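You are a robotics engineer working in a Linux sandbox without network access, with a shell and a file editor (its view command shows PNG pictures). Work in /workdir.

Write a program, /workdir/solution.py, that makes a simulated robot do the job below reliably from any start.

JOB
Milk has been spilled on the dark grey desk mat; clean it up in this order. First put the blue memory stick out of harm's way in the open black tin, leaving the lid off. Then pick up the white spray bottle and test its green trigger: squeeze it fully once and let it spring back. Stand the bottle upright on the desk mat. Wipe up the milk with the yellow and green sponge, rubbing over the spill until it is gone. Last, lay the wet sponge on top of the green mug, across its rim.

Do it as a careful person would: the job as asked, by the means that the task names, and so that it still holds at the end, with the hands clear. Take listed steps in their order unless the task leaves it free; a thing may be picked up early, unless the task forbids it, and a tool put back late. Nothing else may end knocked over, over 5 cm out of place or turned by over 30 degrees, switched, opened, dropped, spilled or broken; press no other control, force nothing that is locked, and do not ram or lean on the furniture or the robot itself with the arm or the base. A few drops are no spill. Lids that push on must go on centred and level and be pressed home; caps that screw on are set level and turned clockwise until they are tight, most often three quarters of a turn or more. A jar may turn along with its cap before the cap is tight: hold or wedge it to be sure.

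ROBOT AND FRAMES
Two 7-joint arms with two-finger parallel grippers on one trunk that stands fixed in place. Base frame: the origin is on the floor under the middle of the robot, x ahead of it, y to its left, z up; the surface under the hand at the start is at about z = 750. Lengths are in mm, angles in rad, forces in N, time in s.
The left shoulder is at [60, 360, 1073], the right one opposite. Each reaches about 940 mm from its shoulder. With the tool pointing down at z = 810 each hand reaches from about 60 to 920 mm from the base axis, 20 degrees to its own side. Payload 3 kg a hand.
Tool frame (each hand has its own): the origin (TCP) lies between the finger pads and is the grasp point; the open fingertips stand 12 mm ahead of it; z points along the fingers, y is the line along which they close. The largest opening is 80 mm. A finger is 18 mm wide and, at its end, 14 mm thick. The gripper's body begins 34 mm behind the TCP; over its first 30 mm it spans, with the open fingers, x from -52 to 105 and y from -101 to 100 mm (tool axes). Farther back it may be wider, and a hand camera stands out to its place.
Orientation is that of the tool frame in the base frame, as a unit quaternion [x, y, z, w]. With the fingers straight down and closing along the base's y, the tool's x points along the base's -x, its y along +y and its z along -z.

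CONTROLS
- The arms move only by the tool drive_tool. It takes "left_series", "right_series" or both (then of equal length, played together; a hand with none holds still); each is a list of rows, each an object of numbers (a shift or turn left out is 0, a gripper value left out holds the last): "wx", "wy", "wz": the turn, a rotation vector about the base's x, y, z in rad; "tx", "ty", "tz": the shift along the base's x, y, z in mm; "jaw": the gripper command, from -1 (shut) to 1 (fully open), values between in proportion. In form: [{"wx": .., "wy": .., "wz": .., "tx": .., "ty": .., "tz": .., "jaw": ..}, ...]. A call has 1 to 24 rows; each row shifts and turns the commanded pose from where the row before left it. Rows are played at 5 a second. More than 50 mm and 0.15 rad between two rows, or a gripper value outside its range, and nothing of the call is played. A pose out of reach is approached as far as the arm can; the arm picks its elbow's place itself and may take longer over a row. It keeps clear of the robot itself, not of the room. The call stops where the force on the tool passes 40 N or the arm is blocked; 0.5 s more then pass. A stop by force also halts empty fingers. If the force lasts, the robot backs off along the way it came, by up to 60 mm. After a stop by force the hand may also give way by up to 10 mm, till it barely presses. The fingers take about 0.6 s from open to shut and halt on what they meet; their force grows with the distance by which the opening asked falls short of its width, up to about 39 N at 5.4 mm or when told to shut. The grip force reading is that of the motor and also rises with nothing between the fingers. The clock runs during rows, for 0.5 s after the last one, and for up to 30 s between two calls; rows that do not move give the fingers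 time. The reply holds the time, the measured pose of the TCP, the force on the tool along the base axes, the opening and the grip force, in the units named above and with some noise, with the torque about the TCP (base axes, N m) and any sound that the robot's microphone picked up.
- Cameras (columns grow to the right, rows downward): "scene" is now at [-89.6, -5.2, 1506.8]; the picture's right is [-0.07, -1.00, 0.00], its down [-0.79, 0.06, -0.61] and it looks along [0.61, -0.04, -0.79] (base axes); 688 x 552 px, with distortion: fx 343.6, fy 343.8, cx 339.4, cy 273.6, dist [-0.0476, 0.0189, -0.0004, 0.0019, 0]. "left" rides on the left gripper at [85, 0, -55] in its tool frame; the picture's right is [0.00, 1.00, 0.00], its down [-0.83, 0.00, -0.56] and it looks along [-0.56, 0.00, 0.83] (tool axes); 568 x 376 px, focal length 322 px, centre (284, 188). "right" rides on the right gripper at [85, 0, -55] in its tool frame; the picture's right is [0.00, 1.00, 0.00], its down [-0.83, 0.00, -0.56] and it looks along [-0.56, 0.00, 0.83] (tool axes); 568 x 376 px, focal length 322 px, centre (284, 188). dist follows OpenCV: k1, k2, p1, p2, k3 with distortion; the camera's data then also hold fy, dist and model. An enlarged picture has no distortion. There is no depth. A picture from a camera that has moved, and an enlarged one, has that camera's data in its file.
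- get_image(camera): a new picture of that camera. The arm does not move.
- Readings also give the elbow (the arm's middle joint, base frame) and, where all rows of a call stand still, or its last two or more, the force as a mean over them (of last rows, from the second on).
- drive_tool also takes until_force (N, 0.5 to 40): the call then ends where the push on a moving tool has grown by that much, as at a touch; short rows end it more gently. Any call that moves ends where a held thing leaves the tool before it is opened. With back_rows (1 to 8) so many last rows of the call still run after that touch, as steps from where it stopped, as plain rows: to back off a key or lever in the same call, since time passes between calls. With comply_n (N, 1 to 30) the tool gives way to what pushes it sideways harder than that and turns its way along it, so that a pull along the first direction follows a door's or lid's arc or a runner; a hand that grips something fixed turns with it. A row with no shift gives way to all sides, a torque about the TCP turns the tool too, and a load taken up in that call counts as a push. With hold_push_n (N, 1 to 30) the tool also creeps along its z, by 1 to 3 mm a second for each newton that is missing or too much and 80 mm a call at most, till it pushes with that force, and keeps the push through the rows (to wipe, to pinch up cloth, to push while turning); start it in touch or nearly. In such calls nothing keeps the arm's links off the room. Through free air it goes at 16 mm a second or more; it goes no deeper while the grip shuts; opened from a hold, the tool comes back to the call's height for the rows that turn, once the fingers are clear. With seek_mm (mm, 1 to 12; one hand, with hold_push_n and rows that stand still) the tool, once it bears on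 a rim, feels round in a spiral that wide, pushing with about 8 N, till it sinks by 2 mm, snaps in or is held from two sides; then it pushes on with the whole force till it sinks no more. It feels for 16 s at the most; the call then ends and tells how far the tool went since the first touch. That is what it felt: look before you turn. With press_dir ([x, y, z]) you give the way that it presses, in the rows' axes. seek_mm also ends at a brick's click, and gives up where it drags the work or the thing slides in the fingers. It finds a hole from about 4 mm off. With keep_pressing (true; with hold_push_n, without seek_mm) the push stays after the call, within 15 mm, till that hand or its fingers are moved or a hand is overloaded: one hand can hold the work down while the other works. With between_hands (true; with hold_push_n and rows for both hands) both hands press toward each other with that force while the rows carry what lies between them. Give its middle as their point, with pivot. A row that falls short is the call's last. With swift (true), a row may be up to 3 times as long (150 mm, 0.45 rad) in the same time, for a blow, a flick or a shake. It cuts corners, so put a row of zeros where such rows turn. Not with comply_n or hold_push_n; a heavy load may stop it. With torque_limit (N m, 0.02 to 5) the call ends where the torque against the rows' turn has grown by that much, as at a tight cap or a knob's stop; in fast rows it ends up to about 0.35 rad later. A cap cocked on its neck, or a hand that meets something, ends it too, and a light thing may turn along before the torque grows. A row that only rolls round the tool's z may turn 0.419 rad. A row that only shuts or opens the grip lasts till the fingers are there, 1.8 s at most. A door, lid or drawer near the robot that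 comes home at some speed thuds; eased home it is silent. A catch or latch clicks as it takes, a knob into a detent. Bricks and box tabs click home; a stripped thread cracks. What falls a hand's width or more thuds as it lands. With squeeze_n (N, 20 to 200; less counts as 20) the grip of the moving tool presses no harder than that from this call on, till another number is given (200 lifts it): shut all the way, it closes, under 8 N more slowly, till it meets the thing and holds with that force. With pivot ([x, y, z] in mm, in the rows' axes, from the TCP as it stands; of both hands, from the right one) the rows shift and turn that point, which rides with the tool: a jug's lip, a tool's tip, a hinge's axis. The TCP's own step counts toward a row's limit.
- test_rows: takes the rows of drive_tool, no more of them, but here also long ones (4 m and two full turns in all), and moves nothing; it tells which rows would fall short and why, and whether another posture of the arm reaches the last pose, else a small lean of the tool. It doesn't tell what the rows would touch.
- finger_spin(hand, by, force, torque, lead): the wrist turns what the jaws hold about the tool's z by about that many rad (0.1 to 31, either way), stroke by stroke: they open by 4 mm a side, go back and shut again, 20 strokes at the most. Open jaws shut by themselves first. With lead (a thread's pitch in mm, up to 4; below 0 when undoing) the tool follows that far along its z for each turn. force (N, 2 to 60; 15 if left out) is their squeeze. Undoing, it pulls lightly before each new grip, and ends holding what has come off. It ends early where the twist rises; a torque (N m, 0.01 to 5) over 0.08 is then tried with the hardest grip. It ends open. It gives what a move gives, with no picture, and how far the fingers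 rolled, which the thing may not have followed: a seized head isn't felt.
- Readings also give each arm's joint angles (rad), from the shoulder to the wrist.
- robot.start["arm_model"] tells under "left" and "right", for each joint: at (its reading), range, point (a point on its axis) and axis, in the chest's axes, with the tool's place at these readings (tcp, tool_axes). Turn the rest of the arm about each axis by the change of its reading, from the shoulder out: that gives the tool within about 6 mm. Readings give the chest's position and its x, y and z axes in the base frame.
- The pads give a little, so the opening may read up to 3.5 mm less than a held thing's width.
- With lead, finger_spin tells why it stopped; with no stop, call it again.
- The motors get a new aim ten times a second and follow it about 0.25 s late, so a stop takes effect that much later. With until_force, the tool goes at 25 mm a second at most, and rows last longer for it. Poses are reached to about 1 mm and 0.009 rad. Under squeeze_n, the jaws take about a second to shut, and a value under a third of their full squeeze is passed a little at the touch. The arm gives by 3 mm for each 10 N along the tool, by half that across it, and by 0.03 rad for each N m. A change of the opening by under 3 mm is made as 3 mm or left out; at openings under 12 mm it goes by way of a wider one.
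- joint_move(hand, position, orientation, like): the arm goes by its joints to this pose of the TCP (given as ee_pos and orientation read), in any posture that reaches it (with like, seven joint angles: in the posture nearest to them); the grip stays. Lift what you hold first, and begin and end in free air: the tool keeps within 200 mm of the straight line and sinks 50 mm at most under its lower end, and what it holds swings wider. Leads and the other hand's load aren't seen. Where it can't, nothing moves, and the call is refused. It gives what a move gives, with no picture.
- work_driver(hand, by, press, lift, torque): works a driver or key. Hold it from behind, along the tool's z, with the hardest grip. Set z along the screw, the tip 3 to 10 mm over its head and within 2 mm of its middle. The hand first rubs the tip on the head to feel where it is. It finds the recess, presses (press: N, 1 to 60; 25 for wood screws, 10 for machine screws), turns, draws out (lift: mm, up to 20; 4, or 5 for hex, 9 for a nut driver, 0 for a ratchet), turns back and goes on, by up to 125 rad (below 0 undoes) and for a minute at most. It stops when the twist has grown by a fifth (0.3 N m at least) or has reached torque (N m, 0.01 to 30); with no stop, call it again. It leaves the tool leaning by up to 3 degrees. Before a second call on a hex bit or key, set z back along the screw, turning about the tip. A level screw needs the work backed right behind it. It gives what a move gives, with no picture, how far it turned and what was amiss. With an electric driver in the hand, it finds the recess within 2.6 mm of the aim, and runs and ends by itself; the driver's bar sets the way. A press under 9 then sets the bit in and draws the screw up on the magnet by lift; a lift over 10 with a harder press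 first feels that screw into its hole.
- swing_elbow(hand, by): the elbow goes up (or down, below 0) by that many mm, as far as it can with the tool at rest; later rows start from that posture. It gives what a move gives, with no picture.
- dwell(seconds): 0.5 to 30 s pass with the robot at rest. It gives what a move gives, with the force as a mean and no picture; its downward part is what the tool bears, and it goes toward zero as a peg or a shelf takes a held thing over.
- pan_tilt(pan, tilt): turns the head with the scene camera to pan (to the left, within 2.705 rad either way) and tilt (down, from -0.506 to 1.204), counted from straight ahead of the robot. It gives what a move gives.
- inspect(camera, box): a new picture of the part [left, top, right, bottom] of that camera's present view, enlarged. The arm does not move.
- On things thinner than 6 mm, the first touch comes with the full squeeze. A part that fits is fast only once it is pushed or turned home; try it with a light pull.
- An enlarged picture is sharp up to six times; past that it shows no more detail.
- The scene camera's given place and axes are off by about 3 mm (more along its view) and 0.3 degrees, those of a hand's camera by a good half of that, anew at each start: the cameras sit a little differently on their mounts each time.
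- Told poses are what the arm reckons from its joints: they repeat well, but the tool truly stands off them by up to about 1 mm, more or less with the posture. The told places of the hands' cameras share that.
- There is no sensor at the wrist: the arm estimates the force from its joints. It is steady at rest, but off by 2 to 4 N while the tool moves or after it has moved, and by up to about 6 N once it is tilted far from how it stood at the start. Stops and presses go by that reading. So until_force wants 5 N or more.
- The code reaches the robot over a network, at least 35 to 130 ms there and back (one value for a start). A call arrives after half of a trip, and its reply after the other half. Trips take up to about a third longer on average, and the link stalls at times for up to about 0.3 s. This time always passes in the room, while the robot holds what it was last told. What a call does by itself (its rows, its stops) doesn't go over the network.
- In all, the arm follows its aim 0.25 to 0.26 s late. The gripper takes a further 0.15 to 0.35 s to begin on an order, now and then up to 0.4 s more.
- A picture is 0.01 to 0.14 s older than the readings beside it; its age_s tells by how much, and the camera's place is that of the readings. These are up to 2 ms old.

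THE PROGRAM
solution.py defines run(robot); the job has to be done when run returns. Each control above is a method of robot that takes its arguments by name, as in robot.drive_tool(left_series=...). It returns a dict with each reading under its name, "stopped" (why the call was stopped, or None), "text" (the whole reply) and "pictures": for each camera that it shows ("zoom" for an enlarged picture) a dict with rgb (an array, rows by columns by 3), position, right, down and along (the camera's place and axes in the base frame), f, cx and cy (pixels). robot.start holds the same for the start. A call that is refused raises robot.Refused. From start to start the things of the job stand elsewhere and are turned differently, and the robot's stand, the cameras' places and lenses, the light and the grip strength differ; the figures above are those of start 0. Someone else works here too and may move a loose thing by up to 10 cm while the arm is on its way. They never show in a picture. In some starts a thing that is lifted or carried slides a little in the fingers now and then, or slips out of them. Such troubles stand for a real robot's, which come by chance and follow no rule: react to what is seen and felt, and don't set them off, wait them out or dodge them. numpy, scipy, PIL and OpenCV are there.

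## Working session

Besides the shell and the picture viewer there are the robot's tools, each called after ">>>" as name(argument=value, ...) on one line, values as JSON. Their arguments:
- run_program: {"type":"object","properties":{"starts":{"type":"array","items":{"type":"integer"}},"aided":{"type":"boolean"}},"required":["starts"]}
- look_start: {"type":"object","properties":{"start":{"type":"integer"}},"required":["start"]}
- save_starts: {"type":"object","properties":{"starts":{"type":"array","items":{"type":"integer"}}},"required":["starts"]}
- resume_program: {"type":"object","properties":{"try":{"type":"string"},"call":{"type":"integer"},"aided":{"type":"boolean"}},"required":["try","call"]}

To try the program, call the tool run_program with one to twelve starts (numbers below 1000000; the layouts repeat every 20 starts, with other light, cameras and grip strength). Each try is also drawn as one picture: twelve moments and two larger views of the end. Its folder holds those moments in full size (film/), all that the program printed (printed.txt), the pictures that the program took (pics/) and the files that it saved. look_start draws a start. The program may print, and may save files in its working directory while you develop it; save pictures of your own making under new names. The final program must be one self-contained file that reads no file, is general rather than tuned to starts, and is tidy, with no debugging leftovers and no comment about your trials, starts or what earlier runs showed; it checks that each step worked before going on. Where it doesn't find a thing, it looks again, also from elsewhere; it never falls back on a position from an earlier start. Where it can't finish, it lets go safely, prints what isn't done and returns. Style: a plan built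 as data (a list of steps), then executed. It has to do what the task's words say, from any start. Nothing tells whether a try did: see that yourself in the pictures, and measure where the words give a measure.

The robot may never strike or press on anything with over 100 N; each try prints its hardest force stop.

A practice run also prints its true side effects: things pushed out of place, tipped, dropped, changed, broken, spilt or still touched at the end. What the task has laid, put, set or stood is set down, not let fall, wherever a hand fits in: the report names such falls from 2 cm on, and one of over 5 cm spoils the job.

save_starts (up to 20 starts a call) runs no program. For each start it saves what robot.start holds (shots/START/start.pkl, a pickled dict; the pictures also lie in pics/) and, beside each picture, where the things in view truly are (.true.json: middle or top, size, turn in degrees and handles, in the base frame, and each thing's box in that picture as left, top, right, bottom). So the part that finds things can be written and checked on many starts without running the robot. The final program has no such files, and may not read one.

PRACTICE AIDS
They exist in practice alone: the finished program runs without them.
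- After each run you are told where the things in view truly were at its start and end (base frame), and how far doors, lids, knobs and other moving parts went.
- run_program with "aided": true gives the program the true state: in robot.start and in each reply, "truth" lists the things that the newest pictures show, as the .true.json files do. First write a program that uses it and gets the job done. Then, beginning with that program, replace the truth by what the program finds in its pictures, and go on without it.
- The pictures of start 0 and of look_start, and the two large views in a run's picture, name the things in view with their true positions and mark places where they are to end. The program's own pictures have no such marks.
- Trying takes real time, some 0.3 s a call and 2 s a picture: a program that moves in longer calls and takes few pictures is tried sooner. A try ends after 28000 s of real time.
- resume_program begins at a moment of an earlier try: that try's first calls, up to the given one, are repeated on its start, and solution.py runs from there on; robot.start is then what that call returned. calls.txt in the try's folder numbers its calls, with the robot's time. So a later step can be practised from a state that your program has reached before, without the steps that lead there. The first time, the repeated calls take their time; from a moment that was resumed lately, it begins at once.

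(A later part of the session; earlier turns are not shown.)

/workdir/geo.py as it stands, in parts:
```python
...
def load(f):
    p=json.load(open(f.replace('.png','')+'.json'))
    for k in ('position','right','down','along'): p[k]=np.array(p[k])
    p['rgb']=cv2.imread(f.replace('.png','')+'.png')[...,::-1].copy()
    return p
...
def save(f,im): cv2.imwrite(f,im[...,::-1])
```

>>> run_program(starts=[30100,31202,32303,33404,34505,35607,36710,37811,38913,39014,40115,41216], aided=false)

```text
start 30100: the program ran to its end; ended at 196 s after 131 calls; force stops 0; side effects: none; picture: runs/031_start30100/film.png
truly, at the start (base frame, mm): memory stick middle [648.0, -717.0, 754.0], turned 165.0 degrees; tin middle [450.0, -616.0, 758.0], turned -18.0 degrees; spray bottle middle [493.0, -474.0, 885.0], turned 167.0 degrees; spray bottle trigger middle [529.0, -482.0, 975.0], turned to -0.0 degrees (shut 0.0, open 20.0); desk mat middle [554.0, 64.0, 752.0], turned -90.0 degrees; sponge middle [600.0, -330.0, 770.0]; mug middle [648.0, -465.0, 797.0], turned 97.0 degrees; right arrow key middle [594.0, -26.0, 777.0], slid to -0.0 (shut 0.0, open 4.0); number pad zero key middle [597.0, -59.0, 777.0], slid to -0.0 (shut 0.0, open 4.0); down arrow key middle [592.0, -7.0, 777.0], slid to -0.0 (shut 0.0, open 4.0); left arrow key middle [590.0, 12.0, 777.0], slid to -0.0 (shut 0.0, open 4.0); number pad full stop key middle [600.0, -88.0, 777.0], slid to -0.0 (shut 0.0, open 4.0); number pad one key middle [615.0, -48.0, 777.0], slid to -0.0 (shut 0.0, open 4.0); up arrow key middle [611.0, -5.0, 777.0], slid to -0.0 (shut 0.0, open 4.0); second control key middle [588.0, 38.0, 777.0], slid to -0.0 (shut 0.0, open 4.0); number pad two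 key middle [617.0, -67.0, 777.0], slid to -0.0 (shut 0.0, open 4.0)
truly, at the end (base frame, mm): memory stick middle [449.0, -617.0, 758.0], turned 73.0 degrees; tin middle [450.0, -617.0, 758.0], turned -18.0 degrees; spray bottle middle [469.0, -33.0, 889.0], turned 0.0 degrees; spray bottle trigger middle [433.0, -33.0, 979.0], turned to -0.0 degrees (shut 0.0, open 20.0); desk mat middle [554.0, 64.0, 752.0], turned -90.0 degrees; sponge middle [650.0, -483.0, 861.0]; mug middle [648.0, -465.0, 797.0], turned 97.0 degrees; system key middle [567.0, 275.0, 777.0], slid to -0.0 (shut 0.0, open 4.0); control key middle [565.0, 299.0, 777.0], slid to -0.0 (shut 0.0, open 4.0); alt key middle [569.0, 251.0, 777.0], slid to -0.0 (shut 0.0, open 4.0); shift key middle [584.0, 291.0, 777.0], slid to -0.0 (shut 0.0, open 4.0); letter z key middle [587.0, 260.0, 777.0], slid to -0.0 (shut 0.0, open 4.0); letter x key middle [589.0, 241.0, 777.0], slid to -0.0 (shut 0.0, open 4.0); letter c key middle [591.0, 222.0, 777.0], slid to -0.0 (shut 0.0, open 4.0); caps lock key middle [603.0, 298.0, 777.0], slid to -0.0 (shut 0.0, open 4.0); letter a key middle [605.0, 272.0, 777.0], slid to -0.0 (shut 0.0, open 4.0)
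truly, parts that move: spray bottle trigger turns from 0 (shut) to 20 (open) degrees: -0 at the start, -0 to 20 on the way, -0 at the end; right arrow key slides from 0 (shut) to 4 (open) mm: -0 at the start, -0 to -0 on the way, -0 at the end; number pad zero key slides from 0 (shut) to 4 (open) mm: -0 at the start, -0 to -0 on the way, -0 at the end; down arrow key slides from 0 (shut) to 4 (open) mm: -0 at the start, -0 to -0 on the way, -0 at the end; left arrow key slides from 0 (shut) to 4 (open) mm: -0 at the start, -0 to -0 on the way, -0 at the end; number pad full stop key slides from 0 (shut) to 4 (open) mm: -0 at the start, -0 to -0 on the way, -0 at the end; number pad one key slides from 0 (shut) to 4 (open) mm: -0 at the start, -0 to -0 on the way, -0 at the end; up arrow key slides from 0 (shut) to 4 (open) mm: -0 at the start, -0 to -0 on the way, -0 at the end
The job is done.

start 31202: the program ran to its end; ended at 212 s after 140 calls; force stops 0; side effects: none; picture: runs/031_start31202/film.png
truly, at the start (base frame, mm): memory stick middle [648.0, -667.0, 754.0], turned 165.0 degrees; tin middle [489.0, -516.0, 758.0], turned 32.0 degrees; spray bottle middle [384.0, -406.0, 885.0], turned 97.0 degrees; spray bottle trigger middle [389.0, -443.0, 975.0], turned to -0.0 degrees (shut 0.0, open 20.0); desk mat middle [554.0, 114.0, 752.0], turned -90.0 degrees; sponge middle [600.0, -280.0, 770.0]; mug middle [645.0, -415.0, 797.0], turned -82.0 degrees; left mouse button middle [561.0, -157.0, 781.0], slid to -0.0 (shut 0.0, open 1.0); computer mouse middle [526.0, -167.0, 774.0], turned -88.0 degrees; mouse wheel middle [562.0, -171.0, 782.0], turned to -0.0 degrees (shut 0.0, open 360.0); number pad full stop key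 middle [600.0, -38.0, 777.0], slid to -0.0 (shut 0.0, open 4.0); right mouse button middle [562.0, -185.0, 779.0], slid to -0.0 (shut 0.0, open 1.0); number pad zero key middle [597.0, -9.0, 777.0], slid to -0.0 (shut 0.0, open 4.0); number pad enter key middle [611.0, -56.0, 777.0], slid to -0.0 (shut 0.0, open 4.0); right arrow key middle [594.0, 24.0, 777.0], slid to -0.0 (shut 0.0, open 4.0); down arrow key middle [592.0, 43.0, 777.0], slid to -0.0 (shut 0.0, open 4.0)
truly, at the end (base frame, mm): memory stick middle [496.0, -512.0, 758.0], turned 123.0 degrees; tin middle [489.0, -516.0, 758.0], turned 32.0 degrees; spray bottle middle [466.0, 17.0, 889.0], turned 0.0 degrees; spray bottle trigger middle [430.0, 17.0, 979.0], turned to -0.0 degrees (shut 0.0, open 20.0); desk mat middle [554.0, 114.0, 752.0], turned -90.0 degrees; sponge middle [640.0, -397.0, 861.0]; mug middle [645.0, -415.0, 797.0], turned -82.0 degrees; system key middle [567.0, 325.0, 777.0], slid to -0.0 (shut 0.0, open 4.0); control key middle [565.0, 349.0, 777.0], slid to -0.0 (shut 0.0, open 4.0); alt key middle [569.0, 302.0, 777.0], slid to -0.0 (shut 0.0, open 4.0); shift key middle [584.0, 341.0, 777.0], slid to -0.0 (shut 0.0, open 4.0); letter z key middle [587.0, 310.0, 777.0], slid to -0.0 (shut 0.0, open 4.0); letter x key middle [589.0, 291.0, 777.0], slid to -0.0 (shut 0.0, open 4.0); letter c key middle [591.0, 272.0, 777.0], slid to -0.0 (shut 0.0, open 4.0); letter a key middle [605.0, 322.0, 777.0], slid to -0.0 (shut 0.0, open 4.0); space key middle [575.0, 230.0, 777.0], slid to -0.0 (shut 0.0, open 4.0)
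truly, parts that move: spray bottle trigger turns from 0 (shut) to 20 (open) degrees: -0 at the start, -0 to 20 on the way, -0 at the end; left mouse button slides from 0 (shut) to 1 (open) mm: -0 at the start, -0 to -0 on the way, -0 at the end; mouse wheel turns from 0 (shut) to 360 (open) degrees: -0 at the start, -0 to -0 on the way, 0 at the end; number pad full stop key slides from 0 (shut) to 4 (open) mm: -0 at the start, -0 to -0 on the way, -0 at the end; right mouse button slides from 0 (shut) to 1 (open) mm: -0 at the start, -0 to -0 on the way, -0 at the end; number pad zero key slides from 0 (shut) to 4 (open) mm: -0 at the start, -0 to -0 on the way, -0 at the end; number pad enter key slides from 0 (shut) to 4 (open) mm: -0 at the start, -0 to -0 on the way, -0 at the end; right arrow key slides from 0 (shut) to 4 (open) mm: -0 at the start, -0 to -0 on the way, -0 at the end
The job is done.

start 32303: the program ran to its end; ended at 195 s after 134 calls; force stops 0; side effects: none; picture: runs/031_start32303/film.png
truly, at the start (base frame, mm): memory stick middle [748.0, -667.0, 754.0], turned 165.0 degrees; tin middle [591.0, -737.0, 758.0], turned 120.0 degrees; spray bottle middle [543.0, -479.0, 885.0], turned -30.0 degrees; spray bottle trigger middle [511.0, -460.0, 975.0], turned to -0.0 degrees (shut 0.0, open 20.0); desk mat middle [654.0, 114.0, 752.0], turned -90.0 degrees; sponge middle [700.0, -280.0, 770.0]; mug middle [729.0, -391.0, 797.0], turned -172.0 degrees; battery pack middle [185.0, -885.0, 785.0], turned 166.0 degrees; battery pack middle [340.0, -870.0, 785.0], turned 173.0 degrees; battery pack middle [285.0, -925.0, 785.0], turned -156.0 degrees; charger switch middle [208.0, -1025.0, 792.0], turned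 to -12.0 degrees (shut -12.0, open 12.0); computer mouse middle [626.0, -167.0, 774.0], turned -88.0 degrees; battery charger middle [250.0, -1050.0, 770.0], turned 180.0 degrees; left mouse button middle [661.0, -157.0, 781.0], slid to -0.0 (shut 0.0, open 1.0); mouse wheel middle [662.0, -171.0, 782.0], turned to -0.0 degrees (shut 0.0, open 360.0); right mouse button middle [662.0, -185.0, 779.0], slid to -0.0 (shut 0.0, open 1.0)
truly, at the end (base frame, mm): memory stick middle [587.0, -727.0, 758.0], turned -154.0 degrees; tin middle [591.0, -737.0, 758.0], turned 120.0 degrees; spray bottle middle [566.0, 15.0, 889.0], turned 0.0 degrees; spray bottle trigger middle [529.0, 15.0, 979.0], turned to -0.0 degrees (shut 0.0, open 20.0); desk mat middle [654.0, 114.0, 752.0], turned -90.0 degrees; sponge middle [748.0, -388.0, 861.0]; mug middle [729.0, -391.0, 797.0], turned -172.0 degrees; system key middle [667.0, 325.0, 777.0], slid to -0.0 (shut 0.0, open 4.0); control key middle [665.0, 349.0, 777.0], slid to -0.0 (shut 0.0, open 4.0); alt key middle [669.0, 302.0, 777.0], slid to -0.0 (shut 0.0, open 4.0); shift key middle [684.0, 341.0, 777.0], slid to -0.0 (shut 0.0, open 4.0); letter z key middle [687.0, 310.0, 777.0], slid to -0.0 (shut 0.0, open 4.0); letter x key middle [689.0, 291.0, 777.0], slid to -0.0 (shut 0.0, open 4.0); letter c key middle [691.0, 272.0, 777.0], slid to -0.0 (shut 0.0, open 4.0); space key middle [675.0, 230.0, 777.0], slid to -0.0 (shut 0.0, open 4.0); letter a key middle [705.0, 322.0, 777.0], slid to -0.0 (shut 0.0, open 4.0)
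truly, parts that move: spray bottle trigger turns from 0 (shut) to 20 (open) degrees: -0 at the start, -0 to 20 on the way, -0 at the end; charger switch turns from -12 (shut) to 12 (open) degrees: -12 at the start, -12 to -12 on the way, -12 at the end; left mouse button slides from 0 (shut) to 1 (open) mm: -0 at the start, -0 to -0 on the way, -0 at the end; mouse wheel turns from 0 (shut) to 360 (open) degrees: -0 at the start, -0 to -0 on the way, -0 at the end; right mouse button slides from 0 (shut) to 1 (open) mm: -0 at the start, -0 to -0 on the way, -0 at the end; space key slides from 0 (shut) to 4 (open) mm: -0 at the start, -0 to -0 on the way, -0 at the end; second alt key slides from 0 (shut) to 4 (open) mm: -0 at the start, -0 to -0 on the way, -0 at the end; alt key slides from 0 (shut) to 4 (open) mm: -0 at the start, -0 to -0 on the way, -0 at the end
The job is done.

start 33404: the program ran to its end; ended at 209 s after 136 calls; force stops 0; side effects: none; picture: runs/031_start33404/film.png
truly, at the start (base frame, mm): memory stick middle [698.0, -667.0, 754.0], turned 165.0 degrees; tin middle [493.0, -601.0, 758.0], turned -2.0 degrees; spray bottle middle [471.0, -468.0, 885.0], turned -96.0 degrees; spray bottle trigger middle [475.0, -431.0, 975.0], turned to -0.0 degrees (shut 0.0, open 20.0); desk mat middle [604.0, 114.0, 752.0], turned -90.0 degrees; sponge middle [650.0, -280.0, 770.0]; mug middle [682.0, -466.0, 797.0], turned -170.0 degrees; number pad zero key middle [647.0, -9.0, 777.0], slid to -0.0 (shut 0.0, open 4.0); number pad full stop key middle [650.0, -38.0, 777.0], slid to -0.0 (shut 0.0, open 4.0); right arrow key middle [644.0, 24.0, 777.0], slid to -0.0 (shut 0.0, open 4.0); down arrow key middle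 [642.0, 43.0, 777.0], slid to -0.0 (shut 0.0, open 4.0); number pad enter key middle [661.0, -56.0, 777.0], slid to -0.0 (shut 0.0, open 4.0); number pad two key middle [667.0, -17.0, 777.0], slid to -0.0 (shut 0.0, open 4.0); number pad one key middle [665.0, 2.0, 777.0], slid to -0.0 (shut 0.0, open 4.0); number pad three key middle [669.0, -36.0, 777.0], slid to -0.0 (shut 0.0, open 4.0); left arrow key middle [641.0, 62.0, 777.0], slid to -0.0 (shut 0.0, open 4.0)
truly, at the end (base frame, mm): memory stick middle [493.0, -602.0, 758.0], turned 59.0 degrees; tin middle [493.0, -601.0, 758.0], turned -2.0 degrees; spray bottle middle [523.0, 18.0, 889.0], turned 0.0 degrees; spray bottle trigger middle [486.0, 18.0, 979.0], turned to -0.0 degrees (shut 0.0, open 20.0); desk mat middle [604.0, 114.0, 752.0], turned -90.0 degrees; sponge middle [702.0, -463.0, 861.0]; mug middle [682.0, -466.0, 797.0], turned -170.0 degrees; system key middle [617.0, 325.0, 777.0], slid to -0.0 (shut 0.0, open 4.0); control key middle [615.0, 349.0, 777.0], slid to -0.0 (shut 0.0, open 4.0); alt key middle [619.0, 301.0, 777.0], slid to -0.0 (shut 0.0, open 4.0); shift key middle [634.0, 341.0, 777.0], slid to -0.0 (shut 0.0, open 4.0); letter z key middle [637.0, 310.0, 777.0], slid to -0.0 (shut 0.0, open 4.0); letter x key middle [639.0, 291.0, 777.0], slid to -0.0 (shut 0.0, open 4.0); letter c key middle [641.0, 272.0, 777.0], slid to -0.0 (shut 0.0, open 4.0); letter a key middle [655.0, 322.0, 777.0], slid to -0.0 (shut 0.0, open 4.0); caps lock key middle [653.0, 348.0, 777.0], slid to -0.0 (shut 0.0, open 4.0)
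truly, parts that move: spray bottle trigger turns from 0 (shut) to 20 (open) degrees: -0 at the start, -0 to 20 on the way, -0 at the end; number pad zero key slides from 0 (shut) to 4 (open) mm: -0 at the start, -0 to -0 on the way, -0 at the end; number pad full stop key slides from 0 (shut) to 4 (open) mm: -0 at the start, -0 to -0 on the way, -0 at the end; right arrow key slides from 0 (shut) to 4 (open) mm: -0 at the start, -0 to -0 on the way, -0 at the end; down arrow key slides from 0 (shut) to 4 (open) mm: -0 at the start, -0 to -0 on the way, -0 at the end; number pad enter key slides from 0 (shut) to 4 (open) mm: -0 at the start, -0 to -0 on the way, -0 at the end; number pad two key slides from 0 (shut) to 4 (open) mm: -0 at the start, -0 to -0 on the way, -0 at the end; number pad one key slides from 0 (shut) to 4 (open) mm: -0 at the start, -0 to -0 on the way, -0 at the end
The job is done.

start 34505: the program ran to its end; ended at 207 s after 136 calls; force stops 0; side effects: none; picture: runs/031_start34505/film.png
truly, at the start (base frame, mm): memory stick middle [698.0, -667.0, 754.0], turned 165.0 degrees; tin middle [519.0, -532.0, 758.0], turned 71.0 degrees; spray bottle middle [537.0, -400.0, 885.0], turned 0.0 degrees; spray bottle trigger middle [501.0, -400.0, 975.0], turned to -0.0 degrees (shut 0.0, open 20.0); desk mat middle [604.0, 114.0, 752.0], turned -90.0 degrees; sponge middle [650.0, -280.0, 770.0]; mug middle [705.0, -424.0, 797.0], turned -162.0 degrees; tablet middle [884.0, 145.0, 1000.0], turned -90.0 degrees; battery pack middle [135.0, -885.0, 785.0], turned 166.0 degrees; battery pack middle [290.0, -870.0, 785.0], turned 173.0 degrees; number pad zero key middle [647.0, -9.0, 777.0], slid to -0.0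 (shut 0.0, open 4.0); number pad full stop key middle [650.0, -38.0, 777.0], slid to -0.0 (shut 0.0, open 4.0); number pad two key middle [667.0, -17.0, 777.0], slid to -0.0 (shut 0.0, open 4.0); number pad one key middle [665.0, 2.0, 777.0], slid to -0.0 (shut 0.0, open 4.0); right arrow key middle [644.0, 24.0, 777.0], slid to -0.0 (shut 0.0, open 4.0); number pad three key middle [669.0, -36.0, 777.0], slid to -0.0 (shut 0.0, open 4.0)
truly, at the end (base frame, mm): memory stick middle [519.0, -538.0, 758.0], turned 162.0 degrees; tin middle [520.0, -532.0, 758.0], turned 70.0 degrees; spray bottle middle [520.0, 16.0, 889.0], turned 0.0 degrees; spray bottle trigger middle [484.0, 16.0, 979.0], turned to -0.0 degrees (shut 0.0, open 20.0); desk mat middle [604.0, 114.0, 752.0], turned -90.0 degrees; sponge middle [722.0, -419.0, 861.0]; mug middle [705.0, -424.0, 797.0], turned -162.0 degrees; system key middle [617.0, 325.0, 777.0], slid to -0.0 (shut 0.0, open 4.0); control key middle [615.0, 349.0, 777.0], slid to -0.0 (shut 0.0, open 4.0); alt key middle [619.0, 302.0, 777.0], slid to -0.0 (shut 0.0, open 4.0); shift key middle [634.0, 341.0, 777.0], slid to -0.0 (shut 0.0, open 4.0); letter z key middle [637.0, 310.0, 777.0], slid to -0.0 (shut 0.0, open 4.0); letter x key middle [639.0, 291.0, 777.0], slid to -0.0 (shut 0.0, open 4.0); letter c key middle [641.0, 272.0, 777.0], slid to -0.0 (shut 0.0, open 4.0); caps lock key middle [653.0, 348.0, 777.0], slid to -0.0 (shut 0.0, open 4.0); letter a key middle [655.0, 322.0, 777.0], slid to -0.0 (shut 0.0, open 4.0)
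truly, parts that move: spray bottle trigger turns from 0 (shut) to 20 (open) degrees: -0 at the start, -0 to 20 on the way, -0 at the end; number pad zero key slides from 0 (shut) to 4 (open) mm: -0 at the start, -0 to -0 on the way, -0 at the end; number pad full stop key slides from 0 (shut) to 4 (open) mm: -0 at the start, -0 to -0 on the way, -0 at the end; number pad two key slides from 0 (shut) to 4 (open) mm: -0 at the start, -0 to -0 on the way, -0 at the end; number pad one key slides from 0 (shut) to 4 (open) mm: -0 at the start, -0 to -0 on the way, -0 at the end; right arrow key slides from 0 (shut) to 4 (open) mm: -0 at the start, -0 to -0 on the way, -0 at the end; number pad three key slides from 0 (shut) to 4 (open) mm: -0 at the start, -0 to -0 on the way, -0 at the end; charger switch turns from -12 (shut) to 12 (open) degrees: -12 at the start, -12 to -12 on the way, -12 at the end
The job is done.

start 35607: the program ran to its end; ended at 211 s after 137 calls; force stops 0; side effects: none; picture: runs/031_start35607/film.png
truly, at the start (base frame, mm): memory stick middle [598.0, -717.0, 754.0], turned 165.0 degrees; tin middle [428.0, -633.0, 758.0], turned 57.0 degrees; spray bottle middle [458.0, -468.0, 885.0], turned 49.0 degrees; spray bottle trigger middle [434.0, -495.0, 975.0], turned to -0.0 degrees (shut 0.0, open 20.0); desk mat middle [504.0, 64.0, 752.0], turned -90.0 degrees; sponge middle [550.0, -330.0, 770.0]; mug middle [617.0, -522.0, 797.0], turned -87.0 degrees; down arrow key middle [542.0, -7.0, 777.0], slid to -0.0 (shut 0.0, open 4.0); right arrow key middle [544.0, -26.0, 777.0], slid to -0.0 (shut 0.0, open 4.0); left arrow key middle [540.0, 12.0, 777.0], slid to -0.0 (shut 0.0, open 4.0); number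 pad zero key middle [547.0, -59.0, 777.0], slid to -0.0 (shut 0.0, open 4.0); second control key middle [538.0, 38.0, 777.0], slid to -0.0 (shut 0.0, open 4.0); menu key middle [536.0, 62.0, 777.0], slid to -0.0 (shut 0.0, open 4.0); number pad full stop key middle [550.0, -88.0, 777.0], slid to -0.0 (shut 0.0, open 4.0); right mouse button middle [512.0, -235.0, 779.0], slid to -0.0 (shut 0.0, open 1.0); up arrow key middle [561.0, -5.0, 777.0], slid to -0.0 (shut 0.0, open 4.0)
truly, at the end (base frame, mm): memory stick middle [428.0, -633.0, 758.0], turned 148.0 degrees; tin middle [428.0, -633.0, 758.0], turned 57.0 degrees; spray bottle middle [419.0, -32.0, 889.0], turned 0.0 degrees; spray bottle trigger middle [383.0, -32.0, 979.0], turned to -0.0 degrees (shut 0.0, open 20.0); desk mat middle [504.0, 64.0, 752.0], turned -90.0 degrees; sponge middle [618.0, -502.0, 861.0]; mug middle [617.0, -522.0, 797.0], turned -87.0 degrees; system key middle [517.0, 275.0, 777.0], slid to -0.0 (shut 0.0, open 4.0); control key middle [515.0, 299.0, 777.0], slid to -0.0 (shut 0.0, open 4.0); alt key middle [519.0, 252.0, 777.0], slid to -0.0 (shut 0.0, open 4.0); shift key middle [534.0, 291.0, 777.0], slid to -0.0 (shut 0.0, open 4.0); letter z key middle [537.0, 260.0, 777.0], slid to -0.0 (shut 0.0, open 4.0); letter x key middle [539.0, 241.0, 777.0], slid to -0.0 (shut 0.0, open 4.0); letter c key middle [541.0, 222.0, 777.0], slid to -0.0 (shut 0.0, open 4.0); caps lock key middle [553.0, 298.0, 777.0], slid to -0.0 (shut 0.0, open 4.0); letter a key middle [555.0, 272.0, 777.0], slid to -0.0 (shut 0.0, open 4.0)
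truly, parts that move: spray bottle trigger turns from 0 (shut) to 20 (open) degrees: -0 at the start, -0 to 20 on the way, -0 at the end; down arrow key slides from 0 (shut) to 4 (open) mm: -0 at the start, -0 to -0 on the way, -0 at the end; right arrow key slides from 0 (shut) to 4 (open) mm: -0 at the start, -0 to -0 on the way, -0 at the end; left arrow key slides from 0 (shut) to 4 (open) mm: -0 at the start, -0 to -0 on the way, -0 at the end; number pad zero key slides from 0 (shut) to 4 (open) mm: -0 at the start, -0 to -0 on the way, -0 at the end; second control key slides from 0 (shut) to 4 (open) mm: -0 at the start, -0 to -0 on the way, -0 at the end; menu key slides from 0 (shut) to 4 (open) mm: -0 at the start, -0 to -0 on the way, -0 at the end; number pad full stop key slides from 0 (shut) to 4 (open) mm: -0 at the start, -0 to -0 on the way, -0 at the end
The job is done.

start 36710: the program ran to its end; ended at 203 s after 140 calls; force stops 0; side effects: none; picture: runs/031_start36710/film.png
truly, at the start (base frame, mm): memory stick middle [648.0, -667.0, 754.0], turned 165.0 degrees; tin middle [461.0, -532.0, 758.0], turned 139.0 degrees; spray bottle middle [464.0, -405.0, 885.0], turned -36.0 degrees; spray bottle trigger middle [434.0, -383.0, 975.0], turned to -0.0 degrees (shut 0.0, open 20.0); desk mat middle [554.0, 114.0, 752.0], turned -90.0 degrees; sponge middle [600.0, -280.0, 770.0]; mug middle [609.0, -463.0, 797.0], turned 79.0 degrees; tablet plug middle [657.0, -587.0, 781.0], turned -167.0 degrees; tin lid middle [410.0, -730.0, 751.0], turned -90.0 degrees; computer mouse middle [526.0, -167.0, 774.0], turned -88.0 degrees; left mouse button middle [561.0, -157.0, 781.0], slid to -0.0 (shut 0.0, open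 1.0); memory stick middle [601.0, -653.0, 754.0], turned 172.0 degrees; mouse wheel middle [562.0, -171.0, 782.0], turned to -0.0 degrees (shut 0.0, open 360.0); number pad zero key middle [597.0, -9.0, 777.0], slid to -0.0 (shut 0.0, open 4.0); monitor power key middle [795.0, -316.0, 1027.0], slid to -0.0 (shut 0.0, open 2.0); number pad full stop key middle [600.0, -38.0, 777.0], slid to -0.0 (shut 0.0, open 4.0)
truly, at the end (base frame, mm): memory stick middle [462.0, -531.0, 758.0], turned 48.0 degrees; tin middle [462.0, -531.0, 758.0], turned 139.0 degrees; spray bottle middle [472.0, 13.0, 889.0], turned 0.0 degrees; spray bottle trigger middle [435.0, 13.0, 979.0], turned to -0.0 degrees (shut 0.0, open 20.0); desk mat middle [554.0, 114.0, 752.0], turned -90.0 degrees; sponge middle [606.0, -482.0, 861.0]; mug middle [609.0, -463.0, 797.0], turned 79.0 degrees; system key middle [567.0, 325.0, 777.0], slid to -0.0 (shut 0.0, open 4.0); control key middle [564.0, 349.0, 777.0], slid to -0.0 (shut 0.0, open 4.0); alt key middle [569.0, 302.0, 777.0], slid to -0.0 (shut 0.0, open 4.0); shift key middle [584.0, 341.0, 777.0], slid to -0.0 (shut 0.0, open 4.0); letter z key middle [587.0, 310.0, 777.0], slid to -0.0 (shut 0.0, open 4.0); letter x key middle [589.0, 291.0, 777.0], slid to -0.0 (shut 0.0, open 4.0); letter c key middle [591.0, 272.0, 777.0], slid to -0.0 (shut 0.0, open 4.0); space key middle [575.0, 230.0, 777.0], slid to -0.0 (shut 0.0, open 4.0); letter a key middle [605.0, 322.0, 777.0], slid to -0.0 (shut 0.0, open 4.0)
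truly, parts that move: spray bottle trigger turns from 0 (shut) to 20 (open) degrees: -0 at the start, -0 to 20 on the way, -0 at the end; left mouse button slides from 0 (shut) to 1 (open) mm: -0 at the start, -0 to -0 on the way, -0 at the end; mouse wheel turns from 0 (shut) to 360 (open) degrees: -0 at the start, -0 to -0 on the way, -0 at the end; number pad zero key slides from 0 (shut) to 4 (open) mm: -0 at the start, -0 to -0 on the way, -0 at the end; monitor power key slides from 0 (shut) to 2 (open) mm: -0 at the start, -0 to -0 on the way, -0 at the end; number pad full stop key slides from 0 (shut) to 4 (open) mm: -0 at the start, -0 to -0 on the way, -0 at the end; space key slides from 0 (shut) to 4 (open) mm: -0 at the start, -0 to -0 on the way, -0 at the end; second alt key slides from 0 (shut) to 4 (open) mm: -0 at the start, -0 to -0 on the way, -0 at the end
The job is done.

start 37811: the program ran to its end; ended at 199 s after 136 calls; force stops 0; side effects: none; picture: runs/031_start37811/film.png
truly, at the start (base frame, mm): memory stick middle [648.0, -667.0, 754.0], turned 165.0 degrees; tin middle [499.0, -561.0, 758.0], turned -25.0 degrees; spray bottle middle [427.0, -412.0, 885.0], turned 26.0 degrees; spray bottle trigger middle [394.0, -428.0, 975.0], turned to -0.0 degrees (shut 0.0, open 20.0); desk mat middle [554.0, 114.0, 752.0], turned -90.0 degrees; sponge middle [600.0, -280.0, 770.0]; mug middle [629.0, -398.0, 797.0], turned 18.0 degrees; number pad full stop key middle [600.0, -38.0, 777.0], slid to -0.0 (shut 0.0, open 4.0); left mouse button middle [561.0, -157.0, 781.0], slid to -0.0 (shut 0.0, open 1.0); number pad zero key middle [597.0, -9.0, 777.0], slid to -0.0 (shut 0.0, open 4.0); number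 pad enter key middle [611.0, -56.0, 777.0], slid to -0.0 (shut 0.0, open 4.0); mouse wheel middle [562.0, -171.0, 782.0], turned to -0.0 degrees (shut 0.0, open 360.0); right arrow key middle [594.0, 24.0, 777.0], slid to -0.0 (shut 0.0, open 4.0); number pad three key middle [619.0, -36.0, 777.0], slid to -0.0 (shut 0.0, open 4.0); number pad two key middle [617.0, -17.0, 777.0], slid to -0.0 (shut 0.0, open 4.0); computer mouse middle [526.0, -167.0, 774.0], turned -88.0 degrees
truly, at the end (base frame, mm): memory stick middle [509.0, -564.0, 758.0], turned 65.0 degrees; tin middle [500.0, -560.0, 758.0], turned -24.0 degrees; spray bottle middle [470.0, 19.0, 889.0], turned 0.0 degrees; spray bottle trigger middle [434.0, 19.0, 979.0], turned to -0.0 degrees (shut 0.0, open 20.0); desk mat middle [554.0, 114.0, 752.0], turned -90.0 degrees; sponge middle [613.0, -404.0, 861.0]; mug middle [629.0, -398.0, 797.0], turned 18.0 degrees; system key middle [567.0, 325.0, 777.0], slid to -0.0 (shut 0.0, open 4.0); control key middle [565.0, 349.0, 777.0], slid to -0.0 (shut 0.0, open 4.0); alt key middle [569.0, 302.0, 777.0], slid to -0.0 (shut 0.0, open 4.0); shift key middle [584.0, 341.0, 777.0], slid to -0.0 (shut 0.0, open 4.0); letter z key middle [587.0, 310.0, 777.0], slid to -0.0 (shut 0.0, open 4.0); letter x key middle [589.0, 291.0, 777.0], slid to -0.0 (shut 0.0, open 4.0); letter c key middle [591.0, 272.0, 777.0], slid to -0.0 (shut 0.0, open 4.0); caps lock key middle [603.0, 348.0, 777.0], slid to -0.0 (shut 0.0, open 4.0); letter a key middle [605.0, 322.0, 777.0], slid to -0.0 (shut 0.0, open 4.0)
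truly, parts that move: spray bottle trigger turns from 0 (shut) to 20 (open) degrees: -0 at the start, -0 to 20 on the way, -0 at the end; number pad full stop key slides from 0 (shut) to 4 (open) mm: -0 at the start, -0 to -0 on the way, -0 at the end; left mouse button slides from 0 (shut) to 1 (open) mm: -0 at the start, -0 to -0 on the way, -0 at the end; number pad zero key slides from 0 (shut) to 4 (open) mm: -0 at the start, -0 to -0 on the way, -0 at the end; number pad enter key slides from 0 (shut) to 4 (open) mm: -0 at the start, -0 to -0 on the way, -0 at the end; mouse wheel turns from 0 (shut) to 360 (open) degrees: -0 at the start, -0 to -0 on the way, -0 at the end; right arrow key slides from 0 (shut) to 4 (open) mm: -0 at the start, -0 to -0 on the way, -0 at the end; number pad three key slides from 0 (shut) to 4 (open) mm: -0 at the start, -0 to -0 on the way, -0 at the end
The job is done.

start 38913: the program ran to its end; ended at 244 s after 158 calls; force stops 0; side effects: none; picture: runs/031_start38913/film.png
truly, at the start (base frame, mm): memory stick middle [648.0, -667.0, 754.0], turned 165.0 degrees; tin middle [414.0, -581.0, 758.0], turned 99.0 degrees; spray bottle middle [510.0, -488.0, 885.0], turned -109.0 degrees; spray bottle trigger middle [522.0, -453.0, 975.0], turned to -0.0 degrees (shut 0.0, open 20.0); desk mat middle [554.0, 114.0, 752.0], turned -90.0 degrees; sponge middle [600.0, -280.0, 770.0]; mug middle [647.0, -471.0, 797.0], turned 175.0 degrees; tin lid middle [410.0, -730.0, 751.0], turned -90.0 degrees; number pad full stop key middle [600.0, -38.0, 777.0], slid to -0.0 (shut 0.0, open 4.0); number pad zero key middle [597.0, -9.0, 777.0], slid to -0.0 (shut 0.0, open 4.0); tablet plug middle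 [657.0, -587.0, 781.0], turned -167.0 degrees; right arrow key middle [594.0, 24.0, 777.0], slid to -0.0 (shut 0.0, open 4.0); memory stick middle [601.0, -653.0, 754.0], turned 172.0 degrees; number pad enter key middle [611.0, -56.0, 777.0], slid to -0.0 (shut 0.0, open 4.0); left mouse button middle [561.0, -157.0, 781.0], slid to -0.0 (shut 0.0, open 1.0); down arrow key middle [592.0, 43.0, 777.0], slid to -0.0 (shut 0.0, open 4.0)
truly, at the end (base frame, mm): memory stick middle [415.0, -591.0, 758.0], turned 10.0 degrees; tin middle [414.0, -581.0, 758.0], turned 98.0 degrees; spray bottle middle [468.0, 17.0, 889.0], turned 0.0 degrees; spray bottle trigger middle [432.0, 17.0, 979.0], turned to -0.0 degrees (shut 0.0, open 20.0); desk mat middle [554.0, 114.0, 752.0], turned -90.0 degrees; sponge middle [665.0, -471.0, 861.0]; mug middle [647.0, -471.0, 797.0], turned 175.0 degrees; system key middle [567.0, 325.0, 777.0], slid to -0.0 (shut 0.0, open 4.0); control key middle [565.0, 349.0, 777.0], slid to -0.0 (shut 0.0, open 4.0); alt key middle [569.0, 301.0, 777.0], slid to -0.0 (shut 0.0, open 4.0); shift key middle [584.0, 341.0, 777.0], slid to -0.0 (shut 0.0, open 4.0); letter z key middle [587.0, 310.0, 777.0], slid to -0.0 (shut 0.0, open 4.0); letter x key middle [589.0, 291.0, 777.0], slid to -0.0 (shut 0.0, open 4.0); letter c key middle [591.0, 272.0, 777.0], slid to -0.0 (shut 0.0, open 4.0); letter a key middle [605.0, 322.0, 777.0], slid to -0.0 (shut 0.0, open 4.0); caps lock key middle [603.0, 348.0, 777.0], slid to -0.0 (shut 0.0, open 4.0)
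truly, parts that move: spray bottle trigger turns from 0 (shut) to 20 (open) degrees: -0 at the start, -0 to 20 on the way, -0 at the end; number pad full stop key slides from 0 (shut) to 4 (open) mm: -0 at the start, -0 to -0 on the way, -0 at the end; number pad zero key slides from 0 (shut) to 4 (open) mm: -0 at the start, -0 to -0 on the way, -0 at the end; right arrow key slides from 0 (shut) to 4 (open) mm: -0 at the start, -0 to -0 on the way, -0 at the end; number pad enter key slides from 0 (shut) to 4 (open) mm: -0 at the start, -0 to -0 on the way, -0 at the end; left mouse button slides from 0 (shut) to 1 (open) mm: -0 at the start, -0 to -0 on the way, -0 at the end; down arrow key slides from 0 (shut) to 4 (open) mm: -0 at the start, -0 to -0 on the way, -0 at the end; space key slides from 0 (shut) to 4 (open) mm: -0 at the start, -0 to -0 on the way, -0 at the end
The job is done.

start 39014: the program ran to its end; ended at 238 s after 155 calls; force stops 0; side effects: none; picture: runs/031_start39014/film.png
truly, at the start (base frame, mm): memory stick middle [648.0, -667.0, 754.0], turned 165.0 degrees; tin middle [486.0, -589.0, 758.0], turned -22.0 degrees; spray bottle middle [518.0, -414.0, 885.0], turned 103.0 degrees; spray bottle trigger middle [526.0, -450.0, 975.0], turned to -0.0 degrees (shut 0.0, open 20.0); desk mat middle [554.0, 114.0, 752.0], turned -90.0 degrees; sponge middle [600.0, -280.0, 770.0]; mug middle [644.0, -424.0, 797.0], turned 4.0 degrees; tablet middle [834.0, 145.0, 1000.0], turned -90.0 degrees; pen middle [796.0, -173.0, 912.0], turned -2.0 degrees; number pad full stop key middle [600.0, -38.0, 777.0], slid to -0.0 (shut 0.0, open 4.0); number pad zero key middle [597.0, -9.0, 777.0], slid to -0.0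 (shut 0.0, open 4.0); number pad three key middle [619.0, -36.0, 777.0], slid to -0.0 (shut 0.0, open 4.0); number pad two key middle [617.0, -17.0, 777.0], slid to -0.0 (shut 0.0, open 4.0); number pad enter key middle [611.0, -56.0, 777.0], slid to -0.0 (shut 0.0, open 4.0); number pad one key middle [615.0, 2.0, 777.0], slid to -0.0 (shut 0.0, open 4.0); number pad six key middle [638.0, -34.0, 777.0], slid to -0.0 (shut 0.0, open 4.0)
truly, at the end (base frame, mm): memory stick middle [495.0, -593.0, 758.0], turned 71.0 degrees; tin middle [486.0, -589.0, 758.0], turned -21.0 degrees; spray bottle middle [467.0, 18.0, 889.0], turned 0.0 degrees; spray bottle trigger middle [431.0, 18.0, 979.0], turned to -0.0 degrees (shut 0.0, open 20.0); desk mat middle [554.0, 114.0, 752.0], turned -90.0 degrees; sponge middle [627.0, -424.0, 861.0]; mug middle [644.0, -424.0, 797.0], turned 4.0 degrees; system key middle [567.0, 325.0, 777.0], slid to -0.0 (shut 0.0, open 4.0); control key middle [565.0, 349.0, 777.0], slid to -0.0 (shut 0.0, open 4.0); alt key middle [569.0, 302.0, 777.0], slid to -0.0 (shut 0.0, open 4.0); shift key middle [584.0, 341.0, 777.0], slid to -0.0 (shut 0.0, open 4.0); letter z key middle [587.0, 310.0, 777.0], slid to -0.0 (shut 0.0, open 4.0); letter x key middle [589.0, 291.0, 777.0], slid to -0.0 (shut 0.0, open 4.0); letter c key middle [591.0, 272.0, 777.0], slid to -0.0 (shut 0.0, open 4.0); space key middle [575.0, 230.0, 777.0], slid to -0.0 (shut 0.0, open 4.0); letter a key middle [605.0, 322.0, 777.0], slid to -0.0 (shut 0.0, open 4.0)
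truly, parts that move: spray bottle trigger turns from 0 (shut) to 20 (open) degrees: -0 at the start, -0 to 20 on the way, -0 at the end; number pad full stop key slides from 0 (shut) to 4 (open) mm: -0 at the start, -0 to -0 on the way, -0 at the end; number pad zero key slides from 0 (shut) to 4 (open) mm: -0 at the start, -0 to -0 on the way, -0 at the end; number pad three key slides from 0 (shut) to 4 (open) mm: -0 at the start, -0 to -0 on the way, -0 at the end; number pad two key slides from 0 (shut) to 4 (open) mm: -0 at the start, -0 to -0 on the way, -0 at the end; number pad enter key slides from 0 (shut) to 4 (open) mm: -0 at the start, -0 to -0 on the way, -0 at the end; number pad one key slides from 0 (shut) to 4 (open) mm: -0 at the start, -0 to -0 on the way, -0 at the end; number pad six key slides from 0 (shut) to 4 (open) mm: -0 at the start, -0 to -0 on the way, -0 at the end
The job is done.

start 40115: the program ran to its end; ended at 207 s after 139 calls; force stops 0; side effects: none; picture: runs/031_start40115/film.png
truly, at the start (base frame, mm): memory stick middle [648.0, -667.0, 754.0], turned 165.0 degrees; tin middle [518.0, -590.0, 758.0], turned -154.0 degrees; spray bottle middle [423.0, -422.0, 885.0], turned 26.0 degrees; spray bottle trigger middle [390.0, -438.0, 975.0], turned to -0.0 degrees (shut 0.0, open 20.0); desk mat middle [554.0, 114.0, 752.0], turned -90.0 degrees; sponge middle [600.0, -280.0, 770.0]; mug middle [632.0, -422.0, 797.0], turned -87.0 degrees; number pad zero key middle [597.0, -9.0, 777.0], slid to -0.0 (shut 0.0, open 4.0); right arrow key middle [594.0, 24.0, 777.0], slid to -0.0 (shut 0.0, open 4.0); number pad full stop key middle [600.0, -38.0, 777.0], slid to -0.0 (shut 0.0,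 open 4.0); down arrow key middle [592.0, 43.0, 777.0], slid to -0.0 (shut 0.0, open 4.0); left arrow key middle [590.0, 62.0, 777.0], slid to -0.0 (shut 0.0, open 4.0); number pad one key middle [615.0, 2.0, 777.0], slid to -0.0 (shut 0.0, open 4.0); number pad two key middle [617.0, -17.0, 777.0], slid to -0.0 (shut 0.0, open 4.0); number pad enter key middle [611.0, -56.0, 777.0], slid to -0.0 (shut 0.0, open 4.0); number pad three key middle [619.0, -36.0, 777.0], slid to -0.0 (shut 0.0, open 4.0)
truly, at the end (base frame, mm): memory stick middle [517.0, -592.0, 758.0], turned 117.0 degrees; tin middle [518.0, -591.0, 758.0], turned -154.0 degrees; spray bottle middle [466.0, 14.0, 889.0], turned 0.0 degrees; spray bottle trigger middle [429.0, 14.0, 979.0], turned to -0.0 degrees (shut 0.0, open 20.0); desk mat middle [554.0, 114.0, 752.0], turned -90.0 degrees; sponge middle [633.0, -404.0, 861.0]; mug middle [632.0, -422.0, 797.0], turned -87.0 degrees; system key middle [567.0, 325.0, 777.0], slid to -0.0 (shut 0.0, open 4.0); control key middle [565.0, 349.0, 777.0], slid to -0.0 (shut 0.0, open 4.0); alt key middle [569.0, 302.0, 777.0], slid to -0.0 (shut 0.0, open 4.0); shift key middle [584.0, 341.0, 777.0], slid to -0.0 (shut 0.0, open 4.0); letter z key middle [587.0, 310.0, 777.0], slid to -0.0 (shut 0.0, open 4.0); letter x key middle [589.0, 291.0, 777.0], slid to -0.0 (shut 0.0, open 4.0); letter c key middle [591.0, 272.0, 777.0], slid to -0.0 (shut 0.0, open 4.0); space key middle [575.0, 230.0, 777.0], slid to -0.0 (shut 0.0, open 4.0); letter a key middle [605.0, 322.0, 777.0], slid to -0.0 (shut 0.0, open 4.0)
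truly, parts that move: spray bottle trigger turns from 0 (shut) to 20 (open) degrees: -0 at the start, -0 to 20 on the way, -0 at the end; number pad zero key slides from 0 (shut) to 4 (open) mm: -0 at the start, -0 to -0 on the way, -0 at the end; right arrow key slides from 0 (shut) to 4 (open) mm: -0 at the start, -0 to -0 on the way, -0 at the end; number pad full stop key slides from 0 (shut) to 4 (open) mm: -0 at the start, -0 to -0 on the way, -0 at the end; down arrow key slides from 0 (shut) to 4 (open) mm: -0 at the start, -0 to -0 on the way, -0 at the end; left arrow key slides from 0 (shut) to 4 (open) mm: -0 at the start, -0 to -0 on the way, -0 at the end; number pad one key slides from 0 (shut) to 4 (open) mm: -0 at the start, -0 to -0 on the way, -0 at the end; number pad two key slides from 0 (shut) to 4 (open) mm: -0 at the start, -0 to -0 on the way, -0 at the end
The job is done.

start 41216: the program ran to its end; ended at 209 s after 136 calls; force stops 0; side effects: none; picture: runs/031_start41216/film.png
truly, at the start (base frame, mm): memory stick middle [648.0, -667.0, 754.0], turned 165.0 degrees; tin middle [434.0, -626.0, 758.0], turned 43.0 degrees; spray bottle middle [438.0, -471.0, 885.0], turned -53.0 degrees; spray bottle trigger middle [416.0, -442.0, 975.0], turned to -0.0 degrees (shut 0.0, open 20.0); desk mat middle [554.0, 114.0, 752.0], turned -90.0 degrees; sponge middle [600.0, -280.0, 770.0]; mug middle [650.0, -444.0, 797.0], turned -176.0 degrees; computer mouse middle [526.0, -167.0, 774.0], turned -88.0 degrees; left mouse button middle [561.0, -157.0, 781.0], slid to -0.0 (shut 0.0, open 1.0); mouse wheel middle [562.0, -171.0, 782.0], turned to -0.0 degrees (shut 0.0, open 360.0); number pad zero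 key middle [597.0, -9.0, 777.0], slid to -0.0 (shut 0.0, open 4.0); number pad full stop key middle [600.0, -38.0, 777.0], slid to -0.0 (shut 0.0, open 4.0); right arrow key middle [594.0, 24.0, 777.0], slid to -0.0 (shut 0.0, open 4.0); right mouse button middle [562.0, -185.0, 779.0], slid to -0.0 (shut 0.0, open 1.0); down arrow key middle [592.0, 43.0, 777.0], slid to -0.0 (shut 0.0, open 4.0); left arrow key middle [590.0, 62.0, 777.0], slid to -0.0 (shut 0.0, open 4.0)
truly, at the end (base frame, mm): memory stick middle [433.0, -630.0, 758.0], turned 133.0 degrees; tin middle [435.0, -627.0, 758.0], turned 43.0 degrees; spray bottle middle [465.0, 15.0, 889.0], turned 0.0 degrees; spray bottle trigger middle [428.0, 15.0, 979.0], turned to -0.0 degrees (shut 0.0, open 20.0); desk mat middle [554.0, 114.0, 752.0], turned -90.0 degrees; sponge middle [670.0, -445.0, 861.0]; mug middle [650.0, -444.0, 797.0], turned -175.0 degrees; system key middle [567.0, 325.0, 777.0], slid to -0.0 (shut 0.0, open 4.0); control key middle [565.0, 349.0, 777.0], slid to -0.0 (shut 0.0, open 4.0); alt key middle [569.0, 302.0, 777.0], slid to -0.0 (shut 0.0, open 4.0); shift key middle [584.0, 341.0, 777.0], slid to -0.0 (shut 0.0, open 4.0); letter z key middle [587.0, 310.0, 777.0], slid to -0.0 (shut 0.0, open 4.0); letter x key middle [589.0, 291.0, 777.0], slid to -0.0 (shut 0.0, open 4.0); letter c key middle [591.0, 272.0, 777.0], slid to -0.0 (shut 0.0, open 4.0); space key middle [575.0, 230.0, 777.0], slid to -0.0 (shut 0.0, open 4.0); letter a key middle [605.0, 322.0, 777.0], slid to -0.0 (shut 0.0, open 4.0)
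truly, parts that move: spray bottle trigger turns from 0 (shut) to 20 (open) degrees: -0 at the start, -0 to 20 on the way, -0 at the end; left mouse button slides from 0 (shut) to 1 (open) mm: -0 at the start, -0 to -0 on the way, -0 at the end; mouse wheel turns from 0 (shut) to 360 (open) degrees: -0 at the start, -0 to -0 on the way, 0 at the end; number pad zero key slides from 0 (shut) to 4 (open) mm: -0 at the start, -0 to -0 on the way, -0 at the end; number pad full stop key slides from 0 (shut) to 4 (open) mm: -0 at the start, -0 to -0 on the way, -0 at the end; right arrow key slides from 0 (shut) to 4 (open) mm: -0 at the start, -0 to -0 on the way, -0 at the end; right mouse button slides from 0 (shut) to 1 (open) mm: -0 at the start, -0 to -0 on the way, -0 at the end; down arrow key slides from 0 (shut) to 4 (open) mm: -0 at the start, -0 to -0 on the way, -0 at the end
The job is done.
```

```bash
cd /workdir && cat > seq.py <<'E'
import sys,glob,os
ab={'drive_tool':'d','joint_move':'j','get_image':'I','pan_tilt':'p','inspect':'Z','dwell':'w'}
for d in sorted(glob.glob(f'runs/{sys.argv[1]}_start*')):
    L=[l.split() for l in open(d+'/calls.txt')]
    s=''.join(ab.get(l[3],'?') for l in L)
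    print(d[14:].ljust(7),s,'left pics',len(glob.glob(d+'/pics/*_left.png')))
E
python seq.py 031
cat > milk.py <<'E'
import sys,glob,json,numpy as np
from PIL import Image,ImageDraw
tiles=[]
for d in sorted(glob.glob(f'runs/{sys.argv[1]}_start*')):
    Z=sorted(glob.glob(d+'/pics/*_zoom.png')); J=[json.load(open(z[:-3]+'json')) for z in Z]
    al=[np.array(j['along']) for j in J]
    m=[z for z,a in zip(Z,al) if np.dot(a,al[2])>0.9995]
    if len(m)<2:
        best=max(range(len(Z)),key=lambda i:al[i][1] if i else -9); m=[z for z,a in zip(Z,al) if np.dot(a,al[best])>0.9995]
    row=Image.new('RGB',(420,170))
    for k,z in enumerate((m[0],m[-1])):
        im=Image.open(z); w,h=im.size
        row.paste(im.crop((int(.25*w),int(.35*h),int(.9*w),h)).resize((210,170)),(210*k,0))
    ImageDraw.Draw(row).text((2,2),d[14:]+' n=%d'%len(m),fill='yellow'); tiles.append(row)
out=Image.new('RGB',(1272,172*((len(tiles)+2)//3)),'white')
for i,t in enumerate(tiles): out.paste(t,(424*(i%3),172*(i//3)))
out.save('milk_check.png')
E
python milk.py 031
```

```text
30100   dddIdIdIddpZjIpZpZdjjIpZdddIdwdjjIpZddddddIddjjIpZdddIdwdIdddIdjjjIddddwdddIIdddddIdjjIpZdddIdwdjpZjddddddddddddjpZdjIpZdddddIdjIpZ left pics 7
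31202   dddIdIdIddpZjIpZpZdjjIpZddddIdwdjjjIpZddddddIddjjjjIpZdddIdwdIdddIdjjjIddddwdddIIdddddIdjjjIpZdddIdwdjpZjjjddddddddddddjjjpZdjIpZdddddIdjIpZ left pics 7
32303   dddIdIdIddpZjIpZpZdjjIpZddddIdwdjjjIpZddddddIddjjIpZdddIdwdIdddIdjjjIddddwdddIIdddddIdjjjIpZdddIdwdjpZjddddddddddddjpZdjIpZdddddIdjIpZ left pics 7
33404   dddIdIdIddpZjIpZpZdjjIpZddddIdwdjjjIpZddddddIddjjjIpZdddIdwdIdddIdjjjIddddwdddIIdddddIdjjjIpZdddIdwdjjpZjddddddddddddjpZdjIpZdddddIdjIpZ left pics 7
34505   dddIdIdIddpZjIpZpZdjjIpZdddIdwdjjjIpZddddddIddjjjIpZdddIdwdIdddIdjjIddddwdddIIdddddIdjjjIpZdddIdwdjjpZjddddddddddddjpZdjjjIpZdddddIdjIpZ left pics 7
35607   dddIdIdIddpZjIpZpZdjjIpZddddIdwdjjjIpZddddddIddjjjjIpZdddIdwdIdddIdjjjIddddwdddIIdddddIdjjjIpZdddIdwdjjpZjddddddddddddjpZdjIpZdddddIdjIpZ left pics 7
36710   dddIdIdIddpZjIpZpZdjjIpZjIpZddddIdwddjjjIpZddddddIddjjIpZdddIdwdIdddIdjjjIddddwdddIIdddddIdjjjIpZdddIdwdjpZjddddddddddddjpZdjIpZdddddIdjjIpZ left pics 7
37811   dddIdIdIddpZjIpZpZdjjIpZddddIdwdjjjIpZddddddIddjjjIpZdddIdwdIdddIdjjjIddddwdddIIdddddIdjjjIpZdddIdwdjpZjddddddddddddjpZdjIpZdddddIdjjIpZ left pics 7
38913   dddIdIdIddpZjIpZpZdjjIpZdddddIdwdjjjIpZddddddIddjjIpZdddIdwdwdddjjIpZdjjIpZdddIdwdIdddIdjjjIddddwdddIIdddddIdjjjIpZdddIdwdjjpZjddddddddddddjpZdjIpZdddddIdjIpZ left pics 7
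39014   dddIdIdIddpZjIpZpZdjjIpZdddIdwdjjIpZddddddIddjjIpZdddIdwdIdddddjIpZdjIpZdddIdwdIdddIdjjjIddddwdddIIdddddIdjjjIpZdddIdwdjpZjddddddddddddjpZdjIpZdddddIdjjIpZ left pics 7
40115   dddIdIdIddpZjIpZpZdjjIpZddddIdwdjjjIpZddddddIddjjIpZdddIdwdIdddIdjjjIddddwdddIIdddddIdjjjIpZdddIdwdjpZjjjddddddddddddjjjpZdjIpZdddddIdjjIpZ left pics 7
41216   dddIdIdIddpZjIpZpZdjjIpZdddIdwdjjjIpZddddddIddjjjjIpZdddIdwdIdddIdjjjIddddwdddIIdddddIdjjjIpZdddIdwdjjpZjddddddddddddjpZdjIpZdddddIdjIpZ left pics 7
```

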